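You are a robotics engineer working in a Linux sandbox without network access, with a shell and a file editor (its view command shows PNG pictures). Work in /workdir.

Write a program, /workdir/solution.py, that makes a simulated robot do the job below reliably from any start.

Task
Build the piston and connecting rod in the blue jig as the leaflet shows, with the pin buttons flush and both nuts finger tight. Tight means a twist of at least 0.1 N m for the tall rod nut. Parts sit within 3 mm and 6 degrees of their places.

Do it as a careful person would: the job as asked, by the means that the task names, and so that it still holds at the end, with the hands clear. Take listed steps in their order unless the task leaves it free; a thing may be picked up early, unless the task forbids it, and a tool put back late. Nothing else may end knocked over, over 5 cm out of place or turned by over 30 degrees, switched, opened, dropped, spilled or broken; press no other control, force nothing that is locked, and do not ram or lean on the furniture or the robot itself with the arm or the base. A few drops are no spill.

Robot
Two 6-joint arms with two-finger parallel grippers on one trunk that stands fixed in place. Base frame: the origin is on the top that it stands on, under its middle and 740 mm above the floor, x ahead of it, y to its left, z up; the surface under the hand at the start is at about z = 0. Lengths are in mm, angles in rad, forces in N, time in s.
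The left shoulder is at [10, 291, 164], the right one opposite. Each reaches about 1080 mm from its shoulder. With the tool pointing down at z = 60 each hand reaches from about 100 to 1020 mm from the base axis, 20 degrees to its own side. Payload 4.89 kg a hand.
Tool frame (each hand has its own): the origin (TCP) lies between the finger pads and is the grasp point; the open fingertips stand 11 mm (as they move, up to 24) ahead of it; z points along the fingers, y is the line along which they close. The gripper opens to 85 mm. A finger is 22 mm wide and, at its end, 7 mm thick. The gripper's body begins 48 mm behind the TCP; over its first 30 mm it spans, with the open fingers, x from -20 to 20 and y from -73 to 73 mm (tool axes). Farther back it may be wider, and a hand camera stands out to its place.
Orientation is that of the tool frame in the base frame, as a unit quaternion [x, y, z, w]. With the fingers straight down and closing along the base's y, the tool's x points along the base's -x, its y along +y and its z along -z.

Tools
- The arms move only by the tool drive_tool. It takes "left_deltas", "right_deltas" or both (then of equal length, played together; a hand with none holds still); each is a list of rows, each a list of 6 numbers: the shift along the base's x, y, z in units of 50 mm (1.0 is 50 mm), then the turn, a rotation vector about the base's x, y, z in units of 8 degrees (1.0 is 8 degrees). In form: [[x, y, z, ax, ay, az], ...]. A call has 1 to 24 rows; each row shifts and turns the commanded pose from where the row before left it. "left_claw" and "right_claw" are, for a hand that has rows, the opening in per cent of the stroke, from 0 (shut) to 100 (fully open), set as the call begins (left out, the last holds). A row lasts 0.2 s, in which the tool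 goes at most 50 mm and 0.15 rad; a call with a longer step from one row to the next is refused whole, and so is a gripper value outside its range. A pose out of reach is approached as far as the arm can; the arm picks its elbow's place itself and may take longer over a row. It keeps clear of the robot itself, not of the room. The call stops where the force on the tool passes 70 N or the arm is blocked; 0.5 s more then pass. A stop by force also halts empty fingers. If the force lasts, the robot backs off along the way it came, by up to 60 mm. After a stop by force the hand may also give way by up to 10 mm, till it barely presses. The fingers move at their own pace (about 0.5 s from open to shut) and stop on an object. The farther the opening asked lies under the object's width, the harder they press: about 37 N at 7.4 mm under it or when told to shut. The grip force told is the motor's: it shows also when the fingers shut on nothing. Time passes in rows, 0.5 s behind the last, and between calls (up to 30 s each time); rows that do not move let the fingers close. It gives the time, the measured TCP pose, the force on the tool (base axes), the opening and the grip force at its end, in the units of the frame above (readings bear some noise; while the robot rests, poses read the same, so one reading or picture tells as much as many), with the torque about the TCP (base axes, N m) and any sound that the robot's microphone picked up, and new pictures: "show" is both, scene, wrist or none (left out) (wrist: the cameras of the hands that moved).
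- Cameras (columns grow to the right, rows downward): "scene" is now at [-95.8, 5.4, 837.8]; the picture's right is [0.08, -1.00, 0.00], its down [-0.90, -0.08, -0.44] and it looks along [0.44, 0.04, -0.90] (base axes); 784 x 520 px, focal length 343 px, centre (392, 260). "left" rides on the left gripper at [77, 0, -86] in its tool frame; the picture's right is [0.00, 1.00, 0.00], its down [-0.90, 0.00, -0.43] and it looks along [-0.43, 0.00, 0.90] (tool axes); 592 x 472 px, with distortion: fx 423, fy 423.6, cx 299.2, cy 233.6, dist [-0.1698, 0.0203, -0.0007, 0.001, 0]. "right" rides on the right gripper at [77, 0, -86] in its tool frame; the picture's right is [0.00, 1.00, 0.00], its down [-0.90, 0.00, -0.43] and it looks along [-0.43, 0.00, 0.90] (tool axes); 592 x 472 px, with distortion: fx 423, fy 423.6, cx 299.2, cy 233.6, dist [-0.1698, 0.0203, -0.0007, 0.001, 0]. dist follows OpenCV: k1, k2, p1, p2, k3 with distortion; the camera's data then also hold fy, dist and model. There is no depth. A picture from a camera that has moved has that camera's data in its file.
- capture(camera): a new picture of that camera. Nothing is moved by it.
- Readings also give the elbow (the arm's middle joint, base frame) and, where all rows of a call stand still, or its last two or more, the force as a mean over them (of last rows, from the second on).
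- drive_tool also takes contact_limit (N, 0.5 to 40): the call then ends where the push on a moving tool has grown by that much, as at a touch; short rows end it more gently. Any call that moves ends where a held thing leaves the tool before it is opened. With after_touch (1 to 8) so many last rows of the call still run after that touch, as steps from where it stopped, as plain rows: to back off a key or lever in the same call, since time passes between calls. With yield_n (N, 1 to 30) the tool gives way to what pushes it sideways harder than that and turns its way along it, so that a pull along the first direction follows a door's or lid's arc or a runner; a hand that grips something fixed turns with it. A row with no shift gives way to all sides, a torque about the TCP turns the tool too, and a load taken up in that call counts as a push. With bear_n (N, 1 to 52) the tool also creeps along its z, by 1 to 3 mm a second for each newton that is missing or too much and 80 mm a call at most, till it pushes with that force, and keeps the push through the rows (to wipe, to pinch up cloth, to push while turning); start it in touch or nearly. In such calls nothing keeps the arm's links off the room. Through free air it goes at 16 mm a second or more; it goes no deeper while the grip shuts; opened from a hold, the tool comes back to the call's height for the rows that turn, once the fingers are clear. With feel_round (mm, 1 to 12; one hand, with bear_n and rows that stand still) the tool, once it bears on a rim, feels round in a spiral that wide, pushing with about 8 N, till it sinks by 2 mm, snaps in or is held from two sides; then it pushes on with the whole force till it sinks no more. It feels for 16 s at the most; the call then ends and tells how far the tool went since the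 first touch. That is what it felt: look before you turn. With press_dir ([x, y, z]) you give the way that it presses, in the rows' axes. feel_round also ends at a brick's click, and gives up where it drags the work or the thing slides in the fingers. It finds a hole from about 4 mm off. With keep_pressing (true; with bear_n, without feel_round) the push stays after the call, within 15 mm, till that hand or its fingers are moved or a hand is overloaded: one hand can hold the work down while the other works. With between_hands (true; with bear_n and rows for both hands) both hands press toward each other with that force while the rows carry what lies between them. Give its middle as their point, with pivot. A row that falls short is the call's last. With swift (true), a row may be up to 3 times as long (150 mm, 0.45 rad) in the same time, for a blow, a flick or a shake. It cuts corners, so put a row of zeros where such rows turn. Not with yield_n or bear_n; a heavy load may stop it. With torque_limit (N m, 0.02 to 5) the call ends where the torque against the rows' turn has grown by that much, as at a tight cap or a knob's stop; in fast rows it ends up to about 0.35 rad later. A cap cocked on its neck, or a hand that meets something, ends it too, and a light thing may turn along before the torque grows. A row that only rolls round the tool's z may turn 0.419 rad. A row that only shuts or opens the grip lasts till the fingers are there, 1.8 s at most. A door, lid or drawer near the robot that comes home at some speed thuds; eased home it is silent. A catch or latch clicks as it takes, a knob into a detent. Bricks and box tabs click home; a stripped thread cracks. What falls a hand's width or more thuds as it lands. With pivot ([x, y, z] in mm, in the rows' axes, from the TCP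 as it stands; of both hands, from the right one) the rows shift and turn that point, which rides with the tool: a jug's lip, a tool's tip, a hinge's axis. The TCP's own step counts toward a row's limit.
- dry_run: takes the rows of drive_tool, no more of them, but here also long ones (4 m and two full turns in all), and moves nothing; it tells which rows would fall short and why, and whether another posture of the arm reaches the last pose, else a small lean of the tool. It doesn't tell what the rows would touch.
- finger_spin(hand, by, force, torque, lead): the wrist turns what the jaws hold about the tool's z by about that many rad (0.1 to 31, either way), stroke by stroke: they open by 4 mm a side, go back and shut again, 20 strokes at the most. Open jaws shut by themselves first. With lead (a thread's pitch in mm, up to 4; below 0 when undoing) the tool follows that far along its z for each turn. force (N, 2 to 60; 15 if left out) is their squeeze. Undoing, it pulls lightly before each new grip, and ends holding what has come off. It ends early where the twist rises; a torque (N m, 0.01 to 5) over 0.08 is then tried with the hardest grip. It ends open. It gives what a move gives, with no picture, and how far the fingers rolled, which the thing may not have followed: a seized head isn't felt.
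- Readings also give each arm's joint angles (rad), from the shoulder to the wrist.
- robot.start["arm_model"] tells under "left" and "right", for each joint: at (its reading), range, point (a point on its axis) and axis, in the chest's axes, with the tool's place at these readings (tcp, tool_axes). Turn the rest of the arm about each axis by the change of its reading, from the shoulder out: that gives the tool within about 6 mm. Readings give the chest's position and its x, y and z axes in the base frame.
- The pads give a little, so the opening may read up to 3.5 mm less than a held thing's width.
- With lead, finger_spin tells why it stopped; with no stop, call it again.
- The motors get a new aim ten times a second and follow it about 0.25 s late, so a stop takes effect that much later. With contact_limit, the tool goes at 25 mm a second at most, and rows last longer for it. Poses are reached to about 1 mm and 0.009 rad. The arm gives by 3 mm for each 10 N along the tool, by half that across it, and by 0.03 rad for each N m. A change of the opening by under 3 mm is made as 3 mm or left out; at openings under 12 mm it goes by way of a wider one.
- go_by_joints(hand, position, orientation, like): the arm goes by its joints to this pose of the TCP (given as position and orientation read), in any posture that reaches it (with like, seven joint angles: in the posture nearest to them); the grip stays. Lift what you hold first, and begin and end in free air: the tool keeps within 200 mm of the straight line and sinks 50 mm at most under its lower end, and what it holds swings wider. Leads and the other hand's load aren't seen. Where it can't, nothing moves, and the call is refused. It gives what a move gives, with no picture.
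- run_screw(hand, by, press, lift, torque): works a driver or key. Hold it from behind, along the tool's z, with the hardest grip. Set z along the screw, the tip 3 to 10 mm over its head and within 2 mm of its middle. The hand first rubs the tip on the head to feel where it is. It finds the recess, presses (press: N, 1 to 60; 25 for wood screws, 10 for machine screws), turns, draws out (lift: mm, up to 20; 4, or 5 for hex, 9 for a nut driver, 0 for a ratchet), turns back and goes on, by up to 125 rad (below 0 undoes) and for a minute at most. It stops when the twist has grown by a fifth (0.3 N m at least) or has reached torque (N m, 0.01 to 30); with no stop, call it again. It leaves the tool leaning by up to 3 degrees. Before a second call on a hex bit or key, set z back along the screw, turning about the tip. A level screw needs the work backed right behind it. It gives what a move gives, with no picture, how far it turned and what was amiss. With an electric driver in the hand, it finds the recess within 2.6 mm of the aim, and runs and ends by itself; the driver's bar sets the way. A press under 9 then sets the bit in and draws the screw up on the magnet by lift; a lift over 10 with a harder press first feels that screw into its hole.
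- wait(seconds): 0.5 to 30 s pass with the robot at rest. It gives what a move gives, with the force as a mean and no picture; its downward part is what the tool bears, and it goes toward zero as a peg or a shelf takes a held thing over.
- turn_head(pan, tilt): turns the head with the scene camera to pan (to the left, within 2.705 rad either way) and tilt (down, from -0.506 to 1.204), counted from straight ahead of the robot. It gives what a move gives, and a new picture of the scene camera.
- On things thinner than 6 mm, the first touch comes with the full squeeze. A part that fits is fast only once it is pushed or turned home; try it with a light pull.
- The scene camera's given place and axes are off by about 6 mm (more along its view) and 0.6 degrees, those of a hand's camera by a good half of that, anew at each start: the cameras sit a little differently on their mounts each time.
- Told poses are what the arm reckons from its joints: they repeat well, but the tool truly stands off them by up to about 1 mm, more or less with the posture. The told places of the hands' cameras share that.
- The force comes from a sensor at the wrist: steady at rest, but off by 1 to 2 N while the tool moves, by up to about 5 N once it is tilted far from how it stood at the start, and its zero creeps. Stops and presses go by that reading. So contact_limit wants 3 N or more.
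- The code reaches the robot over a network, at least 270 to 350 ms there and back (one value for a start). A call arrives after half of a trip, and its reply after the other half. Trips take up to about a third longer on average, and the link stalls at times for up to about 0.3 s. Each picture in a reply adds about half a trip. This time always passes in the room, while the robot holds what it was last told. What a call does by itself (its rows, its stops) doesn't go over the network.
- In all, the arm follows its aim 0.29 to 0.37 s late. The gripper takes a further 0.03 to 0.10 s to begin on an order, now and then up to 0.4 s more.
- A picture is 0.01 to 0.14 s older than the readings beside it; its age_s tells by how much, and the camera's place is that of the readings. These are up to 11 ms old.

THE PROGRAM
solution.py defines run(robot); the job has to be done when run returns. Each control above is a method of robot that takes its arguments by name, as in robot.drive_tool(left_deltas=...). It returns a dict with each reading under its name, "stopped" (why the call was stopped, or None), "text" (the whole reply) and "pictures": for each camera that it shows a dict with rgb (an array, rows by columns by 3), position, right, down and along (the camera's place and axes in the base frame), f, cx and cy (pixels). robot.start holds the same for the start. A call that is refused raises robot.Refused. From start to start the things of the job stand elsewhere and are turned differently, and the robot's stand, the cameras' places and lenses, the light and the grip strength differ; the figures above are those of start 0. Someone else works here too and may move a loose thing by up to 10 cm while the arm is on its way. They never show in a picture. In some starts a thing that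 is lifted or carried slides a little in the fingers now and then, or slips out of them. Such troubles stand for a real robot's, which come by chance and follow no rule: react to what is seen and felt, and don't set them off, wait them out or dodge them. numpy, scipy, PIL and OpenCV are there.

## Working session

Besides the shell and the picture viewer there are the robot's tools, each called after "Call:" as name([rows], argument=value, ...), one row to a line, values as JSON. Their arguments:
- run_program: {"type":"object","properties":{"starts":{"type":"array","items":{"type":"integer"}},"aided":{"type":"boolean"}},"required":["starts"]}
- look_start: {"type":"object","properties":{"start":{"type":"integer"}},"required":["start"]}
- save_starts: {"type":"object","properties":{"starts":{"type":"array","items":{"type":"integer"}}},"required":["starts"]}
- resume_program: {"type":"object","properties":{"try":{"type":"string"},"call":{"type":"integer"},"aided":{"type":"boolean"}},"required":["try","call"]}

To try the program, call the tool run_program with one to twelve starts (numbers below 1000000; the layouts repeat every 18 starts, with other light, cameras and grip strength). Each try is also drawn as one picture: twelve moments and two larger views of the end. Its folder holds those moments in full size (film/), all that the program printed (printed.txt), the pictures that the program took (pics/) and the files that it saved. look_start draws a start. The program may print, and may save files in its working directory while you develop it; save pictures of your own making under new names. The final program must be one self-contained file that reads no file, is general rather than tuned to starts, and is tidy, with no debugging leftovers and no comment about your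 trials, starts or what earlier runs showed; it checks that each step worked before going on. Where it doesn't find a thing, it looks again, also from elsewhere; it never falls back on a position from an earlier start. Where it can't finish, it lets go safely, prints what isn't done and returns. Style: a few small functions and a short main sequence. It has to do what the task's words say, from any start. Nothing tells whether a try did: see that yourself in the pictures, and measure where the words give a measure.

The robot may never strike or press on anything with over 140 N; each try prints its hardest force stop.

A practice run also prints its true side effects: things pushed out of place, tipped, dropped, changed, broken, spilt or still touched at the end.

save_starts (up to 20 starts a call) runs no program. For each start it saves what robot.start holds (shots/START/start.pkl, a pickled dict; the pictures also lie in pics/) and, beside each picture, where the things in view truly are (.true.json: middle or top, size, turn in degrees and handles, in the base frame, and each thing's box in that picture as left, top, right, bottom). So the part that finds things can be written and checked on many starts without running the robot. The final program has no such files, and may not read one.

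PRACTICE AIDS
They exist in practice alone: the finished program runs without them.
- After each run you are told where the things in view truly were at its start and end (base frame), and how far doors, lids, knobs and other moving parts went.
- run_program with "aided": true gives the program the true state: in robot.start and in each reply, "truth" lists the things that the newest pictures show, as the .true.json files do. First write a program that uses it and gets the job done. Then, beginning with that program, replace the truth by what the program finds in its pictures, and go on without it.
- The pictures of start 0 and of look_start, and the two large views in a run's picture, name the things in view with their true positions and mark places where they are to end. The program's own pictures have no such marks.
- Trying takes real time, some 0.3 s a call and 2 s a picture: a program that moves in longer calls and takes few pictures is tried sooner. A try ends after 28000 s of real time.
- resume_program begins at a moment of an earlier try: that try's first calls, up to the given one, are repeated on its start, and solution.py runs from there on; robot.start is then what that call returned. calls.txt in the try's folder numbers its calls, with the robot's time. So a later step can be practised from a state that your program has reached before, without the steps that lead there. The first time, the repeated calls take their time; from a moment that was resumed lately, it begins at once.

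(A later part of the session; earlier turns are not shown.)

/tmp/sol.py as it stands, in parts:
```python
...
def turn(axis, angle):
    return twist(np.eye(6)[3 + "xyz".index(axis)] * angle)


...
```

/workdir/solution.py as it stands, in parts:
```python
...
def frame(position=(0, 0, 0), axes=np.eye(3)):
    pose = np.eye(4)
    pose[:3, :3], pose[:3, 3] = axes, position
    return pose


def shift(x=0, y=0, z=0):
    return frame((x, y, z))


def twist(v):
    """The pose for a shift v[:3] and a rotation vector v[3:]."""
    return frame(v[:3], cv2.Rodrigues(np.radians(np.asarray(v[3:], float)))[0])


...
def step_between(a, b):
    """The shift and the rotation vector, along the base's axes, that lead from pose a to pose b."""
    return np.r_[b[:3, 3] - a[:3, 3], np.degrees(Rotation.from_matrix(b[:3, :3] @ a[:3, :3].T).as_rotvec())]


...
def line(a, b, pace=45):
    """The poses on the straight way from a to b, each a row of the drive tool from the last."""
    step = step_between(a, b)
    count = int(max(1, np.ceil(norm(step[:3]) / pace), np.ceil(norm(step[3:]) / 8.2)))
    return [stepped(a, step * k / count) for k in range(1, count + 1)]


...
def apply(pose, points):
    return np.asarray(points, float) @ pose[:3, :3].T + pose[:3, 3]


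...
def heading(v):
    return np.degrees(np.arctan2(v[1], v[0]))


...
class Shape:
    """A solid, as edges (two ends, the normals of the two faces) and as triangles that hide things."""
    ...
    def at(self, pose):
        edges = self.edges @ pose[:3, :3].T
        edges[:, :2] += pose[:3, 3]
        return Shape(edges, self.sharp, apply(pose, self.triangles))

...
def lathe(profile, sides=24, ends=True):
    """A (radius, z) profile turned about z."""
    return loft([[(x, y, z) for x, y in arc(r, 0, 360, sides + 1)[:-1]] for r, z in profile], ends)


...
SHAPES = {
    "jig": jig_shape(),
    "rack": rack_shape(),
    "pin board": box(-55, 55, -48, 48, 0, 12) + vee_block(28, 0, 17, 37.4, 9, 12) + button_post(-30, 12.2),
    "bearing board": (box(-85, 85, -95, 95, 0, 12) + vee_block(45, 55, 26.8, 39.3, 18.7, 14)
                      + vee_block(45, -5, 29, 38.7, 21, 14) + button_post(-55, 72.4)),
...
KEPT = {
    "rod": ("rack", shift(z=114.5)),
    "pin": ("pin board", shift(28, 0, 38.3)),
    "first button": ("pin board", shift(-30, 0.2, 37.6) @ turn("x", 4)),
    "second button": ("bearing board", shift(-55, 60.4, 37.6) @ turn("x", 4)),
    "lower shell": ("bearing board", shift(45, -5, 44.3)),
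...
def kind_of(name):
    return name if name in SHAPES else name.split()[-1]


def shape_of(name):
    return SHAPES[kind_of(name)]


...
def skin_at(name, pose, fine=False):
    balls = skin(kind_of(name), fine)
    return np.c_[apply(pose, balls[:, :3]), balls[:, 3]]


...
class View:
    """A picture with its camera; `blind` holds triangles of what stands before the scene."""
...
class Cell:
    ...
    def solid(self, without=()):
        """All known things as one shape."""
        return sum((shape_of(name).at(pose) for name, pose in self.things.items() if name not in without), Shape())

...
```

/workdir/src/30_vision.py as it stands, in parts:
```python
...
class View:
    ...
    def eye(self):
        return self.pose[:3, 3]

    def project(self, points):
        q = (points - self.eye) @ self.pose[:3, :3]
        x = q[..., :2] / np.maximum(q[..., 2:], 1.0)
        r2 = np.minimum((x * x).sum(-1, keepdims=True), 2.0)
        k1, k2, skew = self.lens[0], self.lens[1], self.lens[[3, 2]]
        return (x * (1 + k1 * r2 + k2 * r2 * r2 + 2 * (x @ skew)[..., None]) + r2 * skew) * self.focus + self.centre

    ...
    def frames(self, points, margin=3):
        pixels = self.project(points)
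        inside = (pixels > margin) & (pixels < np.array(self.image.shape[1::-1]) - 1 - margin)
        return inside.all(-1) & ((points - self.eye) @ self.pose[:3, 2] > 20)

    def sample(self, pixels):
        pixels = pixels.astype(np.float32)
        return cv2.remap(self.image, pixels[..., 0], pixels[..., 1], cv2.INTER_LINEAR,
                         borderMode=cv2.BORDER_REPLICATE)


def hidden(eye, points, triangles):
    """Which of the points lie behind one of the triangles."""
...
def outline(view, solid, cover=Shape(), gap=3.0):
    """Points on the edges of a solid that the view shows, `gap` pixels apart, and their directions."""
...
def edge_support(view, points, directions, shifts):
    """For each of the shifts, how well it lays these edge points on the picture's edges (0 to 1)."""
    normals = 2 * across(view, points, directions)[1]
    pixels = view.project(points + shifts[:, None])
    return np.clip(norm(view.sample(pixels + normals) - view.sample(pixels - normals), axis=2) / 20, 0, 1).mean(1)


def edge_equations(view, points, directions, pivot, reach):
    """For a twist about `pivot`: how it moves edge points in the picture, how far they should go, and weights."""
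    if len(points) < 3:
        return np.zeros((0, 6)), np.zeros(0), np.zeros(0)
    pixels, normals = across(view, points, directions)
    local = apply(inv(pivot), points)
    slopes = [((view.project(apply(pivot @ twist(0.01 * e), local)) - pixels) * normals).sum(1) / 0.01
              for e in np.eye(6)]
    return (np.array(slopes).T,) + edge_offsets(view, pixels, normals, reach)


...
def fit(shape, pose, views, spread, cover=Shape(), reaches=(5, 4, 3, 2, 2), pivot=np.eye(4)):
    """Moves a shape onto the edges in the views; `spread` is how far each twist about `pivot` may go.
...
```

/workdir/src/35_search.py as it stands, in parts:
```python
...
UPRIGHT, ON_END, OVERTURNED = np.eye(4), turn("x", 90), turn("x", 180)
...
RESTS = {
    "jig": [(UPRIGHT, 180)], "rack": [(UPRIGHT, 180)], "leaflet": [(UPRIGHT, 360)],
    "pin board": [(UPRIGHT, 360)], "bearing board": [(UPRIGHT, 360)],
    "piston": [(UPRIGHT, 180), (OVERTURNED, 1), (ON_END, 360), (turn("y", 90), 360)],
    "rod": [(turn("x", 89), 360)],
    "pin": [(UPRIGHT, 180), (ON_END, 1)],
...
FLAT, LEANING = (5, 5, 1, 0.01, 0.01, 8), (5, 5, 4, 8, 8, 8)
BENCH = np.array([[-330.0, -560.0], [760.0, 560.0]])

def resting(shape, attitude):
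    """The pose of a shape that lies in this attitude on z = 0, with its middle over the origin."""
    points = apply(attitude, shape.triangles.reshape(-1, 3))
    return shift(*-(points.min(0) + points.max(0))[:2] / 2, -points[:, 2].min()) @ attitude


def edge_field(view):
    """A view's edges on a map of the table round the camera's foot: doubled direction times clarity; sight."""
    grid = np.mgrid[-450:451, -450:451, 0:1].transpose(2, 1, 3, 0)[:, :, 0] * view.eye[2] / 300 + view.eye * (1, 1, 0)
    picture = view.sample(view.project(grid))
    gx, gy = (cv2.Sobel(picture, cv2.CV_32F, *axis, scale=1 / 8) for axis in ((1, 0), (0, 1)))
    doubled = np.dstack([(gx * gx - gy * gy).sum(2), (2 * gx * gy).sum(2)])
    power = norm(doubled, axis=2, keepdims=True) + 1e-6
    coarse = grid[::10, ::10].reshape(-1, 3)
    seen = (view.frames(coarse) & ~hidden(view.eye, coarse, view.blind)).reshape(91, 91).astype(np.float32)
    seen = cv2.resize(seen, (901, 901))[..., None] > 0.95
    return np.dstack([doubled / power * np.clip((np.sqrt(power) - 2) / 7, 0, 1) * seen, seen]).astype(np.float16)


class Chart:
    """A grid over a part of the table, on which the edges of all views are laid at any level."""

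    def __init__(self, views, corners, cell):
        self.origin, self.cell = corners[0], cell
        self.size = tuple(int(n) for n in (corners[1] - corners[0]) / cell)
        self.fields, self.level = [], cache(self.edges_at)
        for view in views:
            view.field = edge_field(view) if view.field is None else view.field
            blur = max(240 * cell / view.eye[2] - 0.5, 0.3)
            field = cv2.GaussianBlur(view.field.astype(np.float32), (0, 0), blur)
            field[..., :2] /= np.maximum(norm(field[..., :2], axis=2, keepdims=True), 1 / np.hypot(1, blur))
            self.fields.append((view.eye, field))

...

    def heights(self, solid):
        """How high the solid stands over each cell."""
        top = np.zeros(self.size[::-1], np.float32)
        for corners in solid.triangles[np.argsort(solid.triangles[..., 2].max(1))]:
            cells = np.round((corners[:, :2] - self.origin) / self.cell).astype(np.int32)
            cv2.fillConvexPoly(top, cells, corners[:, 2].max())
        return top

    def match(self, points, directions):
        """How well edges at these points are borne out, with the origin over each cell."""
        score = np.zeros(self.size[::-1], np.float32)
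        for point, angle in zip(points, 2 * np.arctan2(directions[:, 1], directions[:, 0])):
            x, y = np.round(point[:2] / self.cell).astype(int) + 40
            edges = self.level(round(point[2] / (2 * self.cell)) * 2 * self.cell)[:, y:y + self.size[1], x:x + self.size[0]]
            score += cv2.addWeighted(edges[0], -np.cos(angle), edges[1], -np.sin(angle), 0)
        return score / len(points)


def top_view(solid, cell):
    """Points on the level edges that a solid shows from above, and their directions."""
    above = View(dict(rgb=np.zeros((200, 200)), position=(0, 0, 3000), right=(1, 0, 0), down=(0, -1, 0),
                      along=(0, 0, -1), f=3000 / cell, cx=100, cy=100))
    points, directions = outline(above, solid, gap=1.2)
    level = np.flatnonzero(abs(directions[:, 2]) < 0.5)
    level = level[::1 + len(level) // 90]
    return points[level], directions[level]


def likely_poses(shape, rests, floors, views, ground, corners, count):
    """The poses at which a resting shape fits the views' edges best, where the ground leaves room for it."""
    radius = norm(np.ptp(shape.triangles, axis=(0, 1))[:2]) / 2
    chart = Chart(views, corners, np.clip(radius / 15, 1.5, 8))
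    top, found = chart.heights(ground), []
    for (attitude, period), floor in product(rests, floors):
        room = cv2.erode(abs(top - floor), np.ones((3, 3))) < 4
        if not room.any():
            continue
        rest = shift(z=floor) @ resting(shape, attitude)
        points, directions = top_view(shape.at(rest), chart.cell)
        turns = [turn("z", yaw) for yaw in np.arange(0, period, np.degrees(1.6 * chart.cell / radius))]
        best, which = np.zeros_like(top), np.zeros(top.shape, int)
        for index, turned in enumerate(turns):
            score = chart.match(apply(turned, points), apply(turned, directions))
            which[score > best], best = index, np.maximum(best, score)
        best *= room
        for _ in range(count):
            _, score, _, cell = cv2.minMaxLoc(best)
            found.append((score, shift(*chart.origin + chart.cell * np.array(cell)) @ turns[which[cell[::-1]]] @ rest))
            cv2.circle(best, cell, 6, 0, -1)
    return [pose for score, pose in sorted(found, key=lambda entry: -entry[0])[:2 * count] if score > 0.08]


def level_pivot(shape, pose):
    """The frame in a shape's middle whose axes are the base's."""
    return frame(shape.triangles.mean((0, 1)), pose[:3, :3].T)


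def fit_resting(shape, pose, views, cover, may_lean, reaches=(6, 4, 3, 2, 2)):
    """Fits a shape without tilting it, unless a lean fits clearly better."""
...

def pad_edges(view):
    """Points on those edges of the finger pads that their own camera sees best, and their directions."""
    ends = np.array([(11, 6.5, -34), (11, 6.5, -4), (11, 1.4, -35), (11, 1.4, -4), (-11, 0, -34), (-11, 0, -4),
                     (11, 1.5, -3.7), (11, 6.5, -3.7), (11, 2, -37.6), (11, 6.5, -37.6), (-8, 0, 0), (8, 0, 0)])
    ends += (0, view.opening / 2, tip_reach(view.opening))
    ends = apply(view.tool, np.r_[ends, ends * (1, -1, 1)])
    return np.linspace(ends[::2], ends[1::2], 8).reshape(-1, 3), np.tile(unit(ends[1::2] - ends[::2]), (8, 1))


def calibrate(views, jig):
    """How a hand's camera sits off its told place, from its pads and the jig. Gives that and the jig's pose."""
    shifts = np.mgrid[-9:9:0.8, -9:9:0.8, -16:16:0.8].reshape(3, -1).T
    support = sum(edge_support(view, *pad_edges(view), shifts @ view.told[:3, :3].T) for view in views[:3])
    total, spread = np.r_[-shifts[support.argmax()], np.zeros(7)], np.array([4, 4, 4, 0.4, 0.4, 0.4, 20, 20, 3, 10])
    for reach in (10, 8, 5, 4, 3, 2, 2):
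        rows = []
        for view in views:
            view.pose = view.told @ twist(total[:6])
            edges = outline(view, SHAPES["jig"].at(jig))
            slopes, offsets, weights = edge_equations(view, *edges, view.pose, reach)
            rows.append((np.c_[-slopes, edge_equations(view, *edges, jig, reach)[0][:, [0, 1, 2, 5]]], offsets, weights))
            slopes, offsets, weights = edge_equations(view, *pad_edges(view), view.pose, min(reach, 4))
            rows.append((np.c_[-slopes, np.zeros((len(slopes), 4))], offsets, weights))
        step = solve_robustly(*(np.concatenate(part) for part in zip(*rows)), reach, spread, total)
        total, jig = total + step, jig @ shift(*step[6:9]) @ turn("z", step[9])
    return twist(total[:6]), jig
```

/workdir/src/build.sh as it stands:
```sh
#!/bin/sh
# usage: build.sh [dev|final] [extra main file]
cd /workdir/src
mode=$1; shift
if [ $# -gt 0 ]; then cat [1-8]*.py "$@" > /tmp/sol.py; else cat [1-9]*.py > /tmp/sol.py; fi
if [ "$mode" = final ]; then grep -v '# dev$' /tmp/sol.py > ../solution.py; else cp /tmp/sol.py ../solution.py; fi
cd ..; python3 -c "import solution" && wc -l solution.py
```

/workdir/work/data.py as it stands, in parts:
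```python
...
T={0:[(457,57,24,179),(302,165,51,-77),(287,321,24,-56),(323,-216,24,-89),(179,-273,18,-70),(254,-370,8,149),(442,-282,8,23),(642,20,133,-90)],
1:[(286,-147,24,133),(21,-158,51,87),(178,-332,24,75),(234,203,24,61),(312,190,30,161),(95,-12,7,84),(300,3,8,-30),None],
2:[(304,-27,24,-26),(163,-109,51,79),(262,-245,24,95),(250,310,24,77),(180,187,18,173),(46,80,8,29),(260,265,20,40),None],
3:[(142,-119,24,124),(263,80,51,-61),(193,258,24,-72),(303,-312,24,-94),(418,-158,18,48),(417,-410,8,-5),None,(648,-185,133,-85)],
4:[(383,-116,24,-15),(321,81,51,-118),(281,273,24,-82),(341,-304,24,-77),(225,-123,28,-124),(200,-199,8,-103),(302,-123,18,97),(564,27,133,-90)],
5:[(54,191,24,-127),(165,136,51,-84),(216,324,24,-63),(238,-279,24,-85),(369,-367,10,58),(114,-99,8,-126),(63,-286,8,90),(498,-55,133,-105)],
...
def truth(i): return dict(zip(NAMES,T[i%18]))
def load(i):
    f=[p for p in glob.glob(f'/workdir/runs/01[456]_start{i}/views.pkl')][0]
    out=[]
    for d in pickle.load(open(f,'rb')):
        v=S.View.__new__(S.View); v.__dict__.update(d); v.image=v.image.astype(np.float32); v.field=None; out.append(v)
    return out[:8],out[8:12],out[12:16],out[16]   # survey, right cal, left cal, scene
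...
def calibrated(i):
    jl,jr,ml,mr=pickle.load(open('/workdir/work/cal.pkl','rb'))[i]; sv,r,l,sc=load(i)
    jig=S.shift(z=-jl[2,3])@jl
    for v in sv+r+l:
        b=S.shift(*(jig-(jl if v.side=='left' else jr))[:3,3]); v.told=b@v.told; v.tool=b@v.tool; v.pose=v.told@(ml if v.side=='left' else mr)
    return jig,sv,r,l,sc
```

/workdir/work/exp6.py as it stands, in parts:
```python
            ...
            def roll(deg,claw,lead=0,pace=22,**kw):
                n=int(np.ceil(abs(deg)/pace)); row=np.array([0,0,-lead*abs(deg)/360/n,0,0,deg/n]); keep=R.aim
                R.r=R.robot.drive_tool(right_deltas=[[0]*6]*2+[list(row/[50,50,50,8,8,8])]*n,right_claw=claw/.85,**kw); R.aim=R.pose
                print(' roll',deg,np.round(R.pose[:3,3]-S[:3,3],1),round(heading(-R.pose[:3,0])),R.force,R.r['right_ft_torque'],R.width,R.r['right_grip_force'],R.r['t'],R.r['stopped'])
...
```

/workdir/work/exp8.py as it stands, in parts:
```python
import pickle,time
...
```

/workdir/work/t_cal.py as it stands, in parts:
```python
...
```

View /workdir/work/m.png

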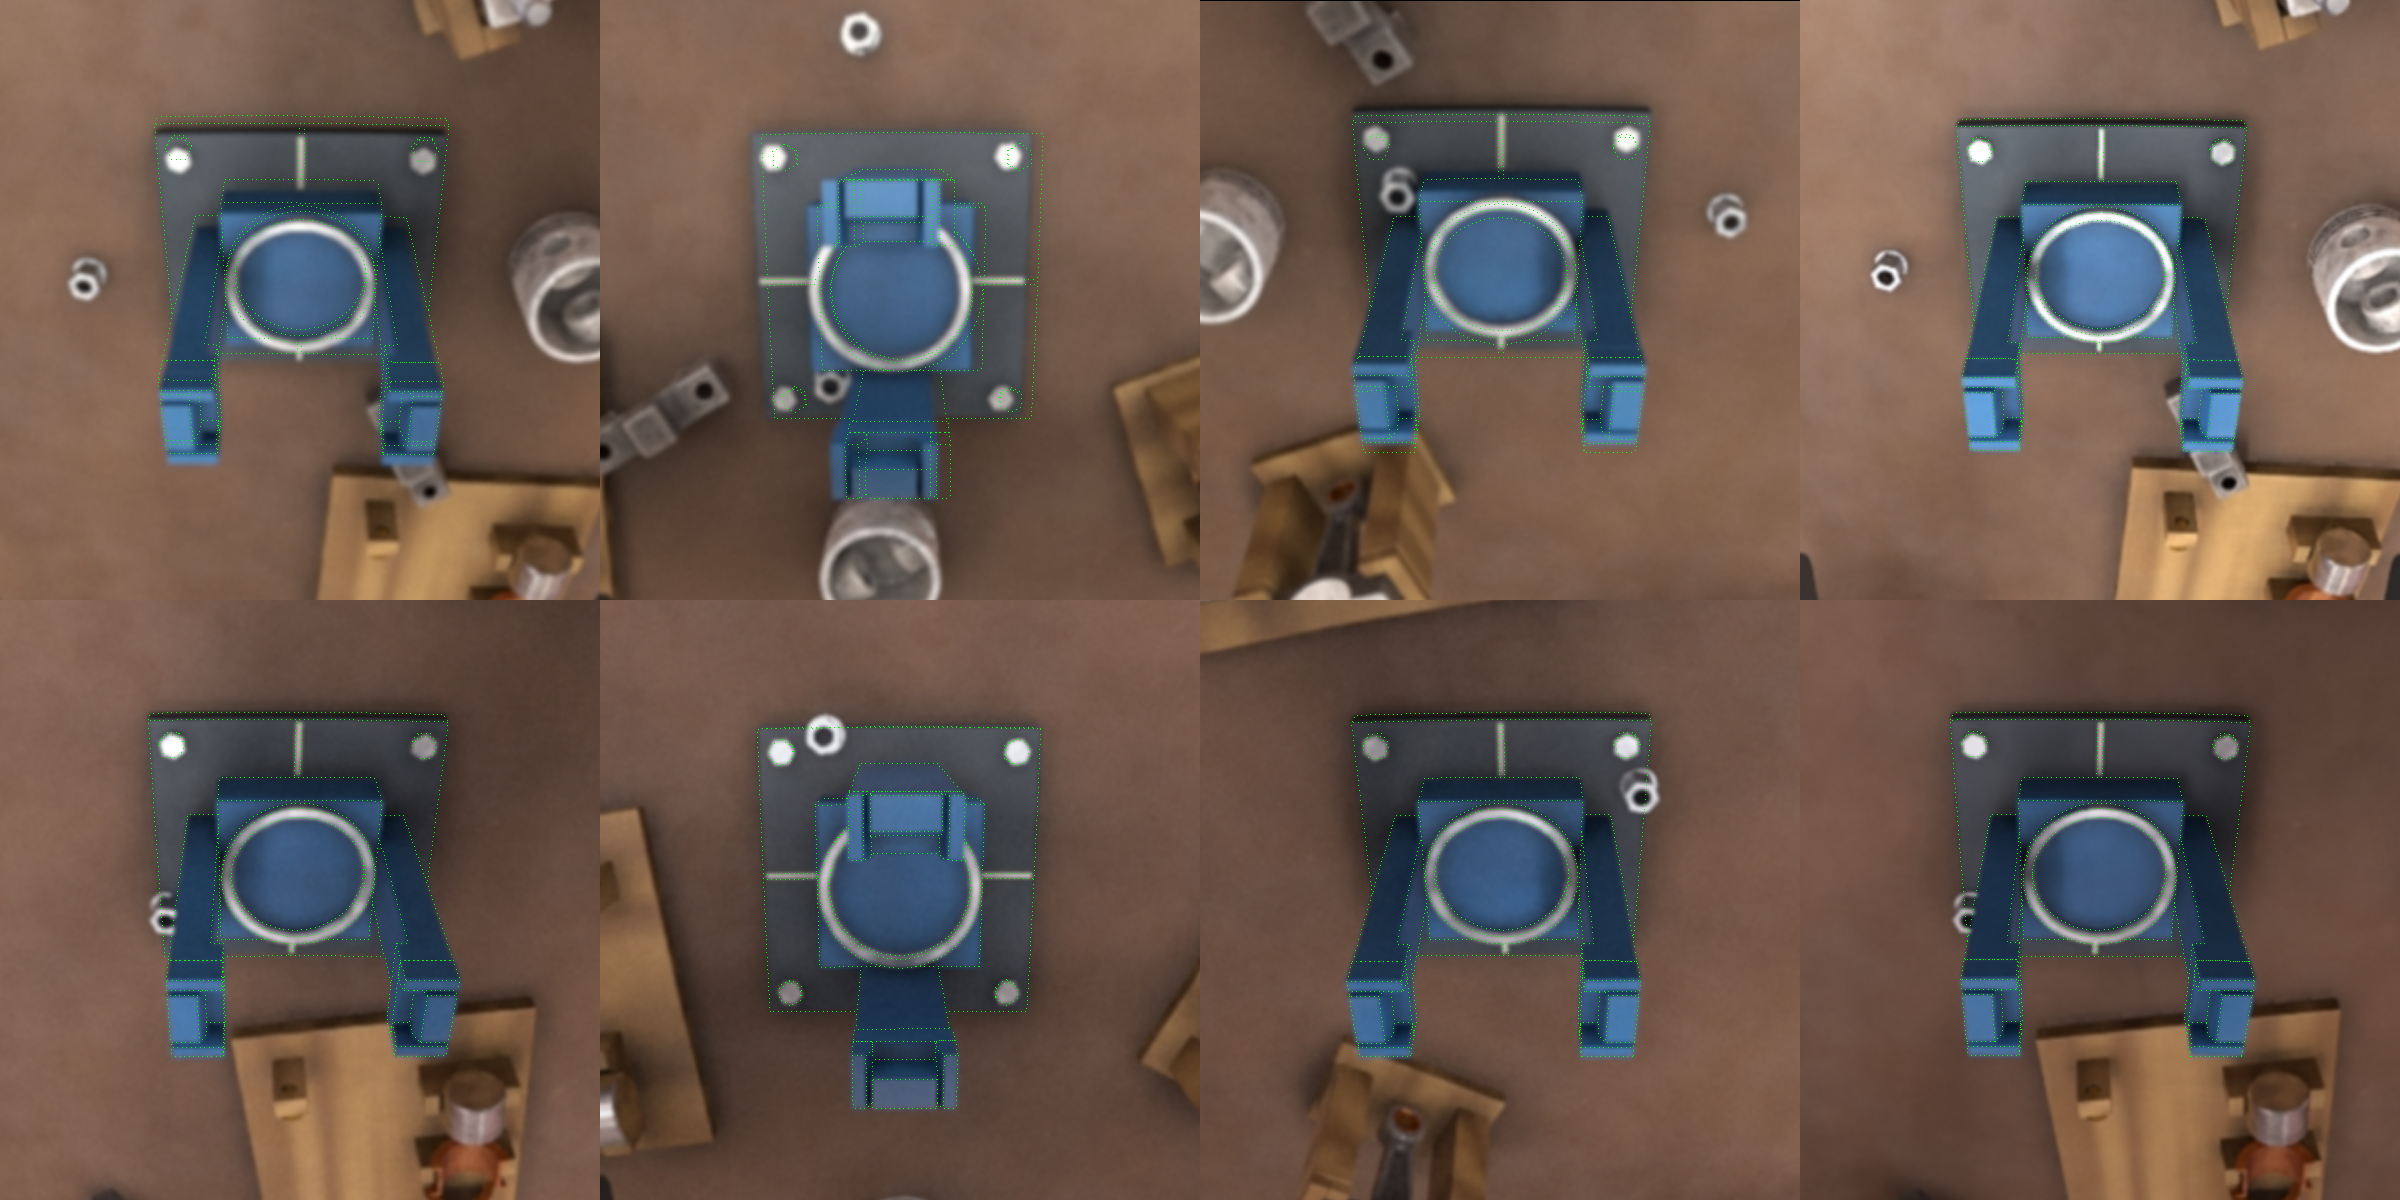

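```bash
cd /workdir; python3 - <<'E'
p='/workdir/src/30_vision.py'; s=open(p).read()
s=s.replace('''    """For each of the shifts, how well it lays these edge points on the picture's edges (0 to 1)."""
''','''    """For each of the shifts, how many of these edge points it lays on edges in the picture."""
    if len(points) == 0:
        return np.zeros(len(shifts))
''').replace("axis=2) / 20, 0, 1).mean(1)","axis=2) / 20, 0, 1).sum(1)")
s=s.replace('''def edge_equations(''','''def slid(shape, pose, views, cover, axes, span):
    """The pose, shifted along two axes to where the shape fits best."""
    shifts = np.mgrid[-span:span:21j, -span:span:21j].reshape(2, -1).T @ axes
    support = sum(edge_support(view, *outline(view, shape.at(pose), cover, 5), shifts) for view in views)
    return shift(*shifts[np.argmax((support + 1) * (1 - 0.1 * norm(shifts, axis=1) / span))]) @ pose


def edge_equations(''')
open(p,'w').write(s)
p='/workdir/src/35_search.py'; s=open(p).read()
a=s.index('    def heights'); b=s.index('    def match')
s=s[:a]+s[b:]
s=s.replace('''class Chart:''','''def height_map(solid):
    """Gives a function that tells how high the solid stands over points of the table."""
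    top = np.zeros((np.ptp(BENCH, axis=0)[::-1] / 2).astype(int), np.float32)
    for corners in solid.triangles[np.argsort(solid.triangles[..., 2].max(1))]:
        cv2.fillConvexPoly(top, np.round((corners[:, :2] - BENCH[0]) / 2).astype(np.int32), corners[:, 2].max())

    def height_at(points):
        cells = np.clip(np.round((points[..., :2] - BENCH[0]) / 2).astype(int), 0, np.array(top.shape[::-1]) - 1)
        return top[cells[..., 1], cells[..., 0]]
    return height_at


class Chart:''')
s=s.replace("    top, found = chart.heights(ground), []\n","    top, found = ground(chart.origin + chart.cell * np.indices(chart.size).T), []\n")
a=s.index('def level_pivot'); b=s.index('def pad_edges')
s=s[:a]+'''def fit_resting(shape, pose, views, cover, may_lean, span=6):
    """Fits a shape without tilting it, unless a lean fits clearly better."""
    pose = slid(shape, pose, views, cover, np.eye(3)[:2], span)
    pivot = frame(shape.triangles.mean((0, 1)), pose[:3, :3].T)
    flat = fit(shape, pose, views, FLAT, cover, pivot=pivot)
    leaning = fit(shape, flat[0], views, LEANING, cover, (6, 5, 4, 3, 2, 2), pivot) if may_lean else flat
    return leaning if leaning[1] > flat[1] + 0.07 else flat


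def locate(name, shape, views, cover, corners=BENCH):
    """Where in the views a thing rests, among the things in `cover`, and how well it fits there."""
    loose = kind_of(name) not in FIXTURES
    ground, best = height_map(cover + FEET), (np.eye(4), 0.0)
    for pose in likely_poses(shape, RESTS[kind_of(name)], (0, 11) if loose else (0,), views, ground, corners, 3):
        pose, quality = fit_resting(shape, pose, views, cover, loose, 6 if loose else 14)
        points = skin_at(name, pose)
        if quality > best[1] and np.mean(points[:, 2] < ground(points) - 3) < 0.15:
            best = pose, quality
    return best


'''+s[b:]
s=s.replace('''BENCH = np''','''FIXTURES = ("jig", "leaflet", "rack", "pin board", "bearing board")
FEET = sum((lathe([(radius, 0), (radius, 100)]).at(shift(x, y)) for x, y, radius in
            ((0, 0, 50), (60, 420, 95), (60, -420, 95))), Shape())
BENCH = np''')
s=s.replace('''    for reach in (10, 8, 5, 4, 3, 2, 2):
        rows = []''','''    for view in views:
        view.pose = view.told @ twist(total[:6])
    jig = slid(SHAPES["jig"], jig, views, Shape(), np.eye(3)[:2], 15)
    for reach in (6, 5, 4, 3, 2, 2):
        rows = []''')
open(p,'w').write(s)
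E
src/build.sh dev /workdir/work/exp8.py; cd work; cat > t_det.py <<'E'
from data import *
from solution import *
import time
np.set_printoptions(precision=1,suppress=True,linewidth=200)
def full(name): return sum((shape_of(p).at(KEPT[p][1]) for p in KEPT if KEPT[p][0]==name),shape_of(name))
out={}
for i in map(int,sys.argv[1:]):
    jig,sv,r,l,sc=calibrated(i); t=time.time(); things={'jig':jig}; tr=truth(i); line=[]
    for name in ('leaflet','rack','pin board','bearing board','piston','cap','first nut','second nut'):
        cover=sum((full(n).at(p) for n,p in things.items()),Shape())
        pose,q=locate(name,full(name),[sc] if name=='leaflet' else sv+r+l,cover)
        things[name]=pose; mid=apply(pose,[(shape_of(name).triangles.reshape(-1,3).min(0)+shape_of(name).triangles.reshape(-1,3).max(0))/2])[0]
        c=[tr[n] for n in tr if kind_of(n)==kind_of(name) and tr[n]]
        err=min([norm(mid-np.array(e[:3])) for e in c]) if c else -1
        tilt=np.degrees(np.arccos(pose[2,2].clip(-1,1)))
        line.append(f"{name[:3]} {q:.2f} e{err:.0f}"+(f" t{tilt:.0f}" if tilt>1 else '')+(f" {mid[:2]}" if err>6 or err<0 else ''))
    print(i,' | '.join(line),round(time.time()-t),flush=True)
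    pickle.dump(things,open(f'things{i}.pkl','wb'))
E
export OMP_NUM_THREADS=1 OPENBLAS_NUM_THREADS=1; python3 t_cal.py | cut -c1-80 | sed -n '8p;17p'; (python3 t_det.py 0 1 2 3 4 5 6 7 8 > a.txt 2>&1 & python3 t_det.py 9 10 11 12 13 14 15 16 17 > b.txt 2>&1; wait); cat a.txt b.txt
```

```text
958 solution.py
0 lea 0.47 e796 [-110.5  279.7] | rac 0.76 e0 | pin 0.75 e0 | bea 0.79 e2 | pis 0.86 e1 t180 | cap 0.73 e2 | fir 0.80 e1 | sec 0.80 e1 47
9 lea 0.32 e732 [-97.9 238.3] | rac 0.74 e1 | pin 0.65 e2 | bea 0.75 e2 | pis 0.82 e1 | cap 0.69 e1 | fir 0.82 e2 | sec 0.82 e1 51
10 lea 0.44 e792 [-108.  -304.3] | rac 0.73 e1 | pin 0.76 e2 | bea 0.74 e1 | pis 0.88 e1 t180 | cap 0.78 e1 | fir 0.80 e1 | sec 0.78 e0 104Traceback (most recent call last):
  File "/workdir/work/t_cal.py", line 7, in <module>
    ps=S.likely_poses(J,S.RESTS['jig'],[0],[sv[2],sv[3]],S.Shape(),S.BENCH,3)
  File "/workdir/solution.py", line 690, in likely_poses
    top, found = ground(chart.origin + chart.cell * np.indices(chart.size).T), []
                 ~~~~~~^^^^^^^^^^^^^^^^^^^^^^^^^^^^^^^^^^^^^^^^^^^^^^^^^^^^^^
TypeError: 'Shape' object is not callable
bash:  3300 Killed                     python3 t_det.py 9 10 11 12 13 14 15 16 17 > b.txt 2>&1
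```

```bash
cd /workdir; python3 - <<'E'
p='/workdir/src/35_search.py'; s=open(p).read()
a=s.index('def edge_field'); b=s.index('def height_map')
s=s[:a]+'''def edge_field(view):
    """A view's edges on a map of the table round the camera's foot: doubled direction times clarity; sight."""
    coarse = np.mgrid[-395:396:10, -395:396:10, 0:1].T[0] * view.eye[2] / 300 + view.eye * (1, 1, 0)
    points = coarse.reshape(-1, 3)
    seen = (view.frames(points) & ~hidden(view.eye, points, view.blind)).reshape(80, 80, 1)
    fine = cv2.resize(np.dstack([view.project(coarse), seen]).astype(np.float32), (800, 800))
    picture, seen = view.sample(fine[..., :2]), fine[..., 2] > 0.95
    gx, gy = (cv2.Sobel(picture, cv2.CV_32F, *axis, scale=1 / 8) for axis in ((1, 0), (0, 1)))
    cosine, sine = (gx * gx - gy * gy).sum(2), (2 * gx * gy).sum(2)
    power = np.hypot(cosine, sine) + 1e-6
    clarity = np.clip((np.sqrt(power) - 2) / 7, 0, 1) * seen / power
    return (127 * np.dstack([cosine * clarity, sine * clarity, seen])).astype(np.int8)


'''+s[b:]
a=s.index('class Chart'); b=s.index('def top_view')
s=s[:a]+'''class Chart:
    """A grid over a part of the table, on which the edges of all views are laid at any level."""

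    def __init__(self, views, corners, cell):
        self.origin, self.cell = corners[0], cell
        self.size = tuple(int(n) for n in (corners[1] - corners[0]) / cell)
        self.fields, self.levels = [], {}
        for view in views:
            view.field = edge_field(view) if view.field is None else view.field
            side = int(800 / max(300 * cell / view.eye[2], 1))
            field = cv2.resize(view.field.astype(np.float32) / 127, (side, side), interpolation=cv2.INTER_AREA)
            field = cv2.GaussianBlur(field, (0, 0), 0.4 if side == 800 else 0.7)
            field[..., :2] /= np.maximum(np.hypot(field[..., :1], field[..., 1:2]), min(side / 640, 1))
            self.fields.append((view.eye, field))

    def edges_at(self, z):
        if z not in self.levels:
            total = np.zeros(self.size[::-1] + (3,), np.float32)
            for eye, field in self.fields:
                scale = len(field) * 0.375 / max(eye[2] - z, 1)
                onto = np.c_[np.eye(2) * scale * self.cell, (self.origin - eye[:2]) * scale + (len(field) - 1) / 2]
                total += cv2.warpAffine(field, onto, self.size, flags=cv2.INTER_LINEAR | cv2.WARP_INVERSE_MAP)
            self.levels[z] = [np.pad(total[..., k] / (total[..., 2] + 0.4), 40) for k in (0, 1)]
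        return self.levels[z]

    def match(self, points, directions):
        """How well edges at these points are borne out, with the origin over each cell."""
        score = np.zeros(self.size[::-1], np.float32)
        for point, angle in zip(points, 2 * np.arctan2(directions[:, 1], directions[:, 0])):
            x, y = np.round(point[:2] / self.cell).astype(int) + 40
            level = round(point[2] / (2 * self.cell)) * 2 * self.cell
            for edges, share in zip(self.edges_at(level), (-np.cos(angle), -np.sin(angle))):
                cv2.scaleAdd(edges[y:y + self.size[1], x:x + self.size[0]], share / len(points), score, score)
        return score


'''+s[b:]
a=s.index('def likely_poses'); b=s.index('def fit_resting')
s=s[:a]+'''def likely_poses(shape, rests, floors, views, ground, corners):
    """The poses at which a resting shape fits the views' edges best, where the ground leaves room for it.

    Each comes with a handicap, which is for lying in an unusual way."""
    radius = norm(np.ptp(shape.triangles, axis=(0, 1))[:2]) / 2
    chart = Chart(views, corners, np.clip(radius / 14, 1.5, 8))
    top, found = ground(chart.origin + chart.cell * np.indices(chart.size).T), []
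    for (attitude, period), floor in product(rests, floors):
        room = cv2.erode(abs(top - floor), np.ones((3, 3))) < 4
        if not room.any():
            continue
        rest, handicap = shift(z=floor) @ resting(shape, attitude), 0.1 * (attitude is not rests[0][0])
        points, directions = top_view(shape.at(rest), chart.cell)
        turns = [turn("z", yaw) for yaw in np.arange(0, period, np.degrees(1.8 * chart.cell / radius))]
        best, which = np.zeros_like(top), np.zeros(top.shape, int)
        for index, turned in enumerate(turns):
            score = chart.match(apply(turned, points), apply(turned, directions))
            which[score > best], best = index, np.maximum(best, score)
        best *= room
        for _ in range(12 if radius > 200 else 3):
            _, score, _, cell = cv2.minMaxLoc(best)
            place = shift(*chart.origin + chart.cell * np.array(cell)) @ turns[which[cell[::-1]]]
            found.append((score - handicap / 2, place @ rest, handicap))
            cv2.circle(best, cell, int(max(radius / 2 / chart.cell, 6)), 0, -1)
    return [entry[1:] for entry in sorted(found, key=lambda entry: -entry[0])[:12] if entry[0] > 0.05]


'''+s[b:]
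a=s.index('def locate'); b=s.index('def pad_edges')
s=s[:a]+'''def locate(name, shape, views, cover, corners=BENCH):
    """Where in the views a thing rests, among the things in `cover`, and how well it fits there."""
    loose = kind_of(name) not in FIXTURES
    ground, best = height_map(cover + FEET), (np.eye(4), 0.0)
    for pose, handicap in likely_poses(shape, RESTS[kind_of(name)], (0, 11) if loose else (0,), views, ground, corners):
        near = sorted((view for view in views if view.frames(pose[:3, 3])), key=lambda view: norm(view.eye - pose[:3, 3]))
        if near:
            pose, quality = fit_resting(shape, pose, near[:5], cover, loose, 6 if loose else 16)
            points = skin_at(name, pose)
            if quality - handicap > best[1] and np.mean(points[:, 2] < ground(points) - 3) < 0.15:
                best = pose, quality - handicap
    return best


'''+s[b:]
s=s.replace("level = level[::1 + len(level) // 90]","level = level[::1 + len(level) // 70]")
open(p,'w').write(s)
p='/workdir/work/t_cal.py'; s=open(p).read()
a=s.index("    ps=S.likely"); b=s.index("    ml,jl=")
s=s[:a]+"    jig,q=S.locate('jig',J,[sv[2],sv[3]],S.Shape())\n"+s[b:]
open(p,'w').write(s)
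E
src/build.sh dev /workdir/work/exp8.py; cd work; export OMP_NUM_THREADS=1 OPENBLAS_NUM_THREADS=1; python3 t_cal.py | cut -c1-80 | sed -n '8p;17p'; (python3 t_det.py 0 1 2 3 4 5 6 7 8 > a.txt 2>&1 & python3 t_det.py 9 10 11 12 13 14 15 16 17 > b.txt 2>&1; wait); cat a.txt b.txt
```

```text
968 solution.py
7 [271.46 -19.33  -0.55] l-r [ 0.1  -1.63 -0.34  0.11] q 0.79 0.72 [-1.31  4.69 
16 [270.09 -19.69  -0.37] l-r [ 2.66  0.81  0.54 -0.01] q 0.77 0.74 [ 3.37 -0.62
0 lea 0.48 e869 [-110.4  454.5] | rac 0.75 e1 | pin 0.74 e0 | bea 0.80 e1 | pis 0.85 e1 | cap 0.79 e2 | fir 0.86 e1 | sec 0.79 e1 35
1 lea 0.50 e-1 [-189.    12.1] | rac 0.64 e3 | pin 0.74 e2 | bea 0.77 e3 | pis 0.85 e2 | cap 0.75 e3 | fir 0.94 e2 | sec 0.47 e5 t98 35
2 lea 0.37 e-1 [396.6  84.1] | rac 0.72 e1 | pin 0.72 e2 | bea 0.49 e3 | pis 0.34 e481 t90 [-127.3  185.2] | cap 0.62 e1 | fir 0.85 e1 | sec 0.85 e1 35
3 lea 0.44 e467 [429.6 228.3] | rac 0.22 e204 [181.8 266.9] | pin 0.31 e545 [ 335.1 -268.1] | bea 0.32 e420 [641.9 -63.5] | pis 0.83 e2 t180 | cap 0.82 e2 | fir 0.83 e3 | sec 0.81 e234 [ 183.9 -394.6] 33
4 lea 0.85 e134 [696.7  47.7] | rac 0.75 e1 | pin 0.75 e2 | bea 0.79 e1 | pis 0.86 e1 | cap 0.79 e1 | fir 0.91 e1 | sec 0.90 e1 32
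5 lea 0.63 e7 [503. -51.] | rac 0.77 e1 | pin 0.72 e2 | bea 0.61 e1 | pis 0.87 e1 | cap 0.61 e1 t90 | fir 0.82 e1 | sec 0.79 e2 28
6 lea 0.67 e119 [692.8  48.3] | rac 0.44 e2 | pin 0.57 e2 | bea 0.51 e12 [ 310.2 -297.8] | pis 0.39 e7 [ 152.1 -177.9] | cap 0.45 e589 [513.5 227.9] | fir 0.58 e11 [ 426.3 -297.2] | sec 0.32 e1 t180 37
7 lea 0.48 e366 [ 564.2 -338.2] | rac 0.72 e1 | pin 0.78 e2 | bea 0.72 e1 | pis 0.85 e1 | cap 0.71 e3 t9 | fir 0.81 e1 | sec 0.80 e1 30
8 lea 0.46 e247 [429.2 277.8] | rac 0.49 e7 [182.3 214.2] | pin 0.42 e351 [542.4 -60.4] | bea 0.48 e2 | pis 0.37 e545 [-130.6   22. ] | cap 0.55 e4 | fir 0.69 e2 | sec 0.55 e1 30
9 lea 0.79 e93 [708.   77.7] | rac 0.76 e1 | pin 0.71 e2 | bea 0.67 e2 | pis 0.88 e1 | cap 0.68 e1 | fir 0.86 e1 | sec 0.84 e1 34
10 lea 0.44 e792 [-108.  -303.3] | rac 0.76 e1 | pin 0.79 e2 | bea 0.73 e0 | pis 0.90 e1 | cap 0.81 e1 | fir 0.87 e0 | sec 0.82 e0 36
11 lea 0.52 e206 [ 418.7 -175.7] | rac 0.81 e1 | pin 0.87 e2 | bea 0.25 e231 [ 589.4 -214.9] | pis 0.86 e1 | cap 0.52 e414 [ 707.2 -194.9] | fir 0.96 e1 | sec 0.94 e1 31
12 lea 0.62 e8 [553.3 -53.5] | rac 0.73 e1 | pin 0.73 e2 | bea 0.68 e1 | pis 0.80 e2 | cap 0.75 e1 | fir 0.85 e2 | sec 0.49 e2 t98 33
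13 lea 0.46 e852 [-115.6  483.5] | rac 0.77 e1 | pin 0.79 e3 | bea 0.72 e1 | pis 0.81 e1 | cap 0.77 e1 | fir 0.93 e1 | sec 0.91 e1 32
14 lea 0.48 e159 [523.9 158.9] | rac 0.38 e342 [ 582.1 -125.6] | pin 0.80 e2 | bea 0.71 e2 | pis 0.83 e1 | cap 0.56 e1 t90 | fir 0.79 e1 | sec 0.72 e3 29
15 lea 0.76 e107 [693.1  56. ] | rac 0.66 e4 | pin 0.64 e4 | bea 0.70 e4 | pis 0.77 e3 | cap 0.73 e3 | fir 0.89 e4 | sec 0.43 e2 t98 35
16 lea 0.59 e445 [435.6 350.1] | rac 0.32 e438 [ 590.7 -201.2] | pin 0.68 e2 | bea 0.78 e2 | pis 0.91 e2 | cap 0.73 e2 | fir 0.89 e2 | sec 0.84 e2 30
17 lea 0.42 e278 [ 451.1 -191.9] | rac 0.77 e1 | pin 0.63 e2 | bea 0.16 e58 [ 278.8 -256. ] | pis 0.37 e224 [651.4 -73.9] | cap 0.35 e220 t90 [ 660.7 -202.3] | fir 0.87 e2 | sec 0.84 e2 27
```

```bash
cd /workdir; python3 - <<'E'
p='/workdir/src/35_search.py'; s=open(p).read()
s=s.replace('''"rack": [(UPRIGHT, 180)], "leaflet": [(UPRIGHT, 360)],
    "pin board"''','''"rack": [(UPRIGHT, 180)],
    "pin board"''')
s=s.replace("for _ in range(12 if radius > 200 else 3):","for _ in range(3):").replace("int(max(radius / 2 / chart.cell, 6))","6").replace("[:12] if entry[0] > 0.05]","[:6] if entry[0] > 0.05]")
s=s.replace('''def pad_edges''','''def locate_leaflet(view):
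    """The pose at which the leaflet's face is best seen as a white sheet on a darker ground, and how well."""
    def border(margin):
        u, v = 210 + margin, 153 + margin
        corners = np.array([(-u, -v), (u, -v), (u, v), (-u, v)])
        y, up = np.linspace(corners, np.roll(corners, 1, 0), 8, endpoint=False).reshape(-1, 2).T
        return np.c_[0.5 * up - 20, y, 0.866 * up + 132]

    places = np.mgrid[120:720:12, -300:300:12, 0:1].reshape(3, -1).T
    best = np.eye(4), 0.0
    for yaw in np.r_[-30:31:3, 150:211:3]:
        inside, outside = (view.sample(view.project(apply(turn("z", yaw), border(margin) + places[:, None]))).min(2)
                           for margin in (-8, 14))
        score = np.clip((inside - outside) / 40, -1, 1).mean(1)
        if score.max() > best[1]:
            best = turn("z", yaw) @ shift(*places[score.argmax()]), score.max()
    return best


def pad_edges''')
open(p,'w').write(s)
E
src/build.sh dev /workdir/work/exp8.py; cd work; export OMP_NUM_THREADS=1 OPENBLAS_NUM_THREADS=1; python3 - <<'E'
from data import *
from solution import *
import time
np.set_printoptions(precision=2,suppress=True,linewidth=200)
cal=pickle.load(open('cal.pkl','rb'))
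for i in range(18):
    jig,sv,r,l,sc=calibrated(i); s0=View(pickle.load(open(f'../shots/{i}/start.pkl','rb'))['pictures']['scene']); t=time.time()
    o=[]
    for v in (s0,sc):
        p,q=locate_leaflet(v); o+=[p[:2,3].round(),round(heading(p[:3,0])),round(q,2)]
    p,q=locate_leaflet(s0)
    p2,q2=fit_resting(SHAPES['leaflet'],p,sv+r+l,Shape(),False,20)
    print(i,truth(i)['leaflet'],*o,'|',p2[:3,3].round(),round(heading(p2[:3,0]),1),round(q2,2),'jig',cal[i][0][:3,3],step_between(*cal[i][:2])[[0,1,5]],round(time.time()-t,1))
E
```

```text
987 solution.py
0 (642, 20, 133, -90) [648.  12.] 0 0.9 [648.  12.] 0 1.0 | [644.  18.   4.] -0.1 0.77 jig [271.79 -20.7   -0.58] [-0.17  2.2   0.18] 5.5
1 None [-192.   12.] 180 0.87 [-192.   12.] 180 0.87 | [-190.   14.    5.] 179.6 0.83 jig [176.03 -29.01  -0.83] [ 2.82 -0.23  0.04] 5.2
2 None [-170.   27.] -177 0.79 [-170.   27.] -177 0.78 | [-185.   31.    1.] -176.3 0.63 jig [178.44  68.95  -0.69] [-1.52  0.63 -0.02] 5.1
3 (648, -185, 133, -85) [ 634. -183.] 3 0.8 [ 634. -183.] 3 1.0 | [ 649. -186.    4.] 4.7 0.95 jig [272.5  -71.33  -1.17] [-0.13  1.29 -0.02] 4.8
4 (564, 27, 133, -90) [588.  24.] 0 0.92 [578.  30.] -3 0.94 | [569.  26.  -3.] -0.0 0.67 jig [271.83 -69.    -0.78] [ 0.58 -1.    0.1 ] 5.1
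5 (498, -55, 133, -105) [509. -49.] -15 0.99 [509. -49.] -15 1.0 | [499. -56.   5.] -15.1 0.78 jig [173.32 -20.49  -0.58] [-1.88 -0.27  0.04] 4.4
6 (574, 52, 133, -99) [581.  66.] -9 0.97 [581.  66.] -9 1.0 | [575.  51.   3.] -8.9 0.6 jig [480.8  -83.06  -0.88] [ 2.33 11.15  0.8 ] 4.3
7 (623, 23, 133, -97) [619.  32.] -6 0.86 [631.  30.] -6 0.98 | [622.  23.   5.] -7.1 0.88 jig [271.46 -19.33  -0.55] [ 0.1  -1.63  0.11] 4.3
8 (589, 89, 133, -93) [599.  70.] -6 0.94 [593.  77.] -3 1.0 | [592.  86.   1.] -4.9 0.51 jig [522.97  21.37   0.02] [-2.23  1.14  0.68] 4.4
9 (615, 71, 133, -90) [600.  72.] 0 0.87 [600.  72.] 0 0.94 | [616.  70.   3.] -0.1 0.86 jig [222.57 -20.63  -0.7 ] [-1.55  0.25  0.03] 4.4
10 (575, 97, 133, -103) [573.  99.] -12 0.96 [573.  99.] -12 0.99 | [575.  97.   4.] -13.3 0.94 jig [272.37 -19.29  -1.39] [-0.46 -1.71  0.04] 4.5
11 (605, -89, 133, -92) [ 595. -103.] -3 0.89 [596. -91.] -3 0.95 | [605. -88.   5.] -2.2 0.94 jig [221.83 -69.46  -1.02] [1.05 0.02 0.08] 4.4
12 (550, -61, 133, -94) [562. -53.] -3 0.96 [562. -53.] -3 1.0 | [556. -58.  -3.] -3.8 0.75 jig [222.6 -68.7  -0.6] [ 0.05 -2.47 -0.1 ] 4.4
13 (607, 33, 133, -77) [604.  43.] 12 0.82 [604.  43.] 12 0.92 | [607.  34.   4.] 12.6 0.89 jig [271.95  80.9   -0.55] [ 0.55 -1.95 -0.07] 3.9
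14 (629, 39, 133, -87) [623.  45.] 3 0.84 [623.  45.] 3 0.98 | [628.  38.   4.] 2.8 0.88 jig [270.91  29.37  -0.88] [ 1.57  1.16 -0.01] 3.5
15 (586, 50, 133, -87) [586.  55.] 3 0.91 [575.  42.] 3 0.98 | [590.  46.   4.] 2.5 0.65 jig [274.56 -22.12  -0.93] [-3.03  2.29  0.4 ] 3.3
16 (653, -38, 133, -91) [648. -36.] 0 0.91 [648. -36.] 0 0.98 | [652. -38.   4.] -1.0 0.83 jig [270.09 -19.69  -0.37] [ 2.66  0.81 -0.01] 3.4
17 (640, 12, 133, -98) [647.  19.] -9 0.9 [645.   7.] -9 1.0 | [645.   9.   2.] -8.9 0.55 jig [272.94 -20.36  -1.58] [-0.72 -0.81  0.14] 3.5
```

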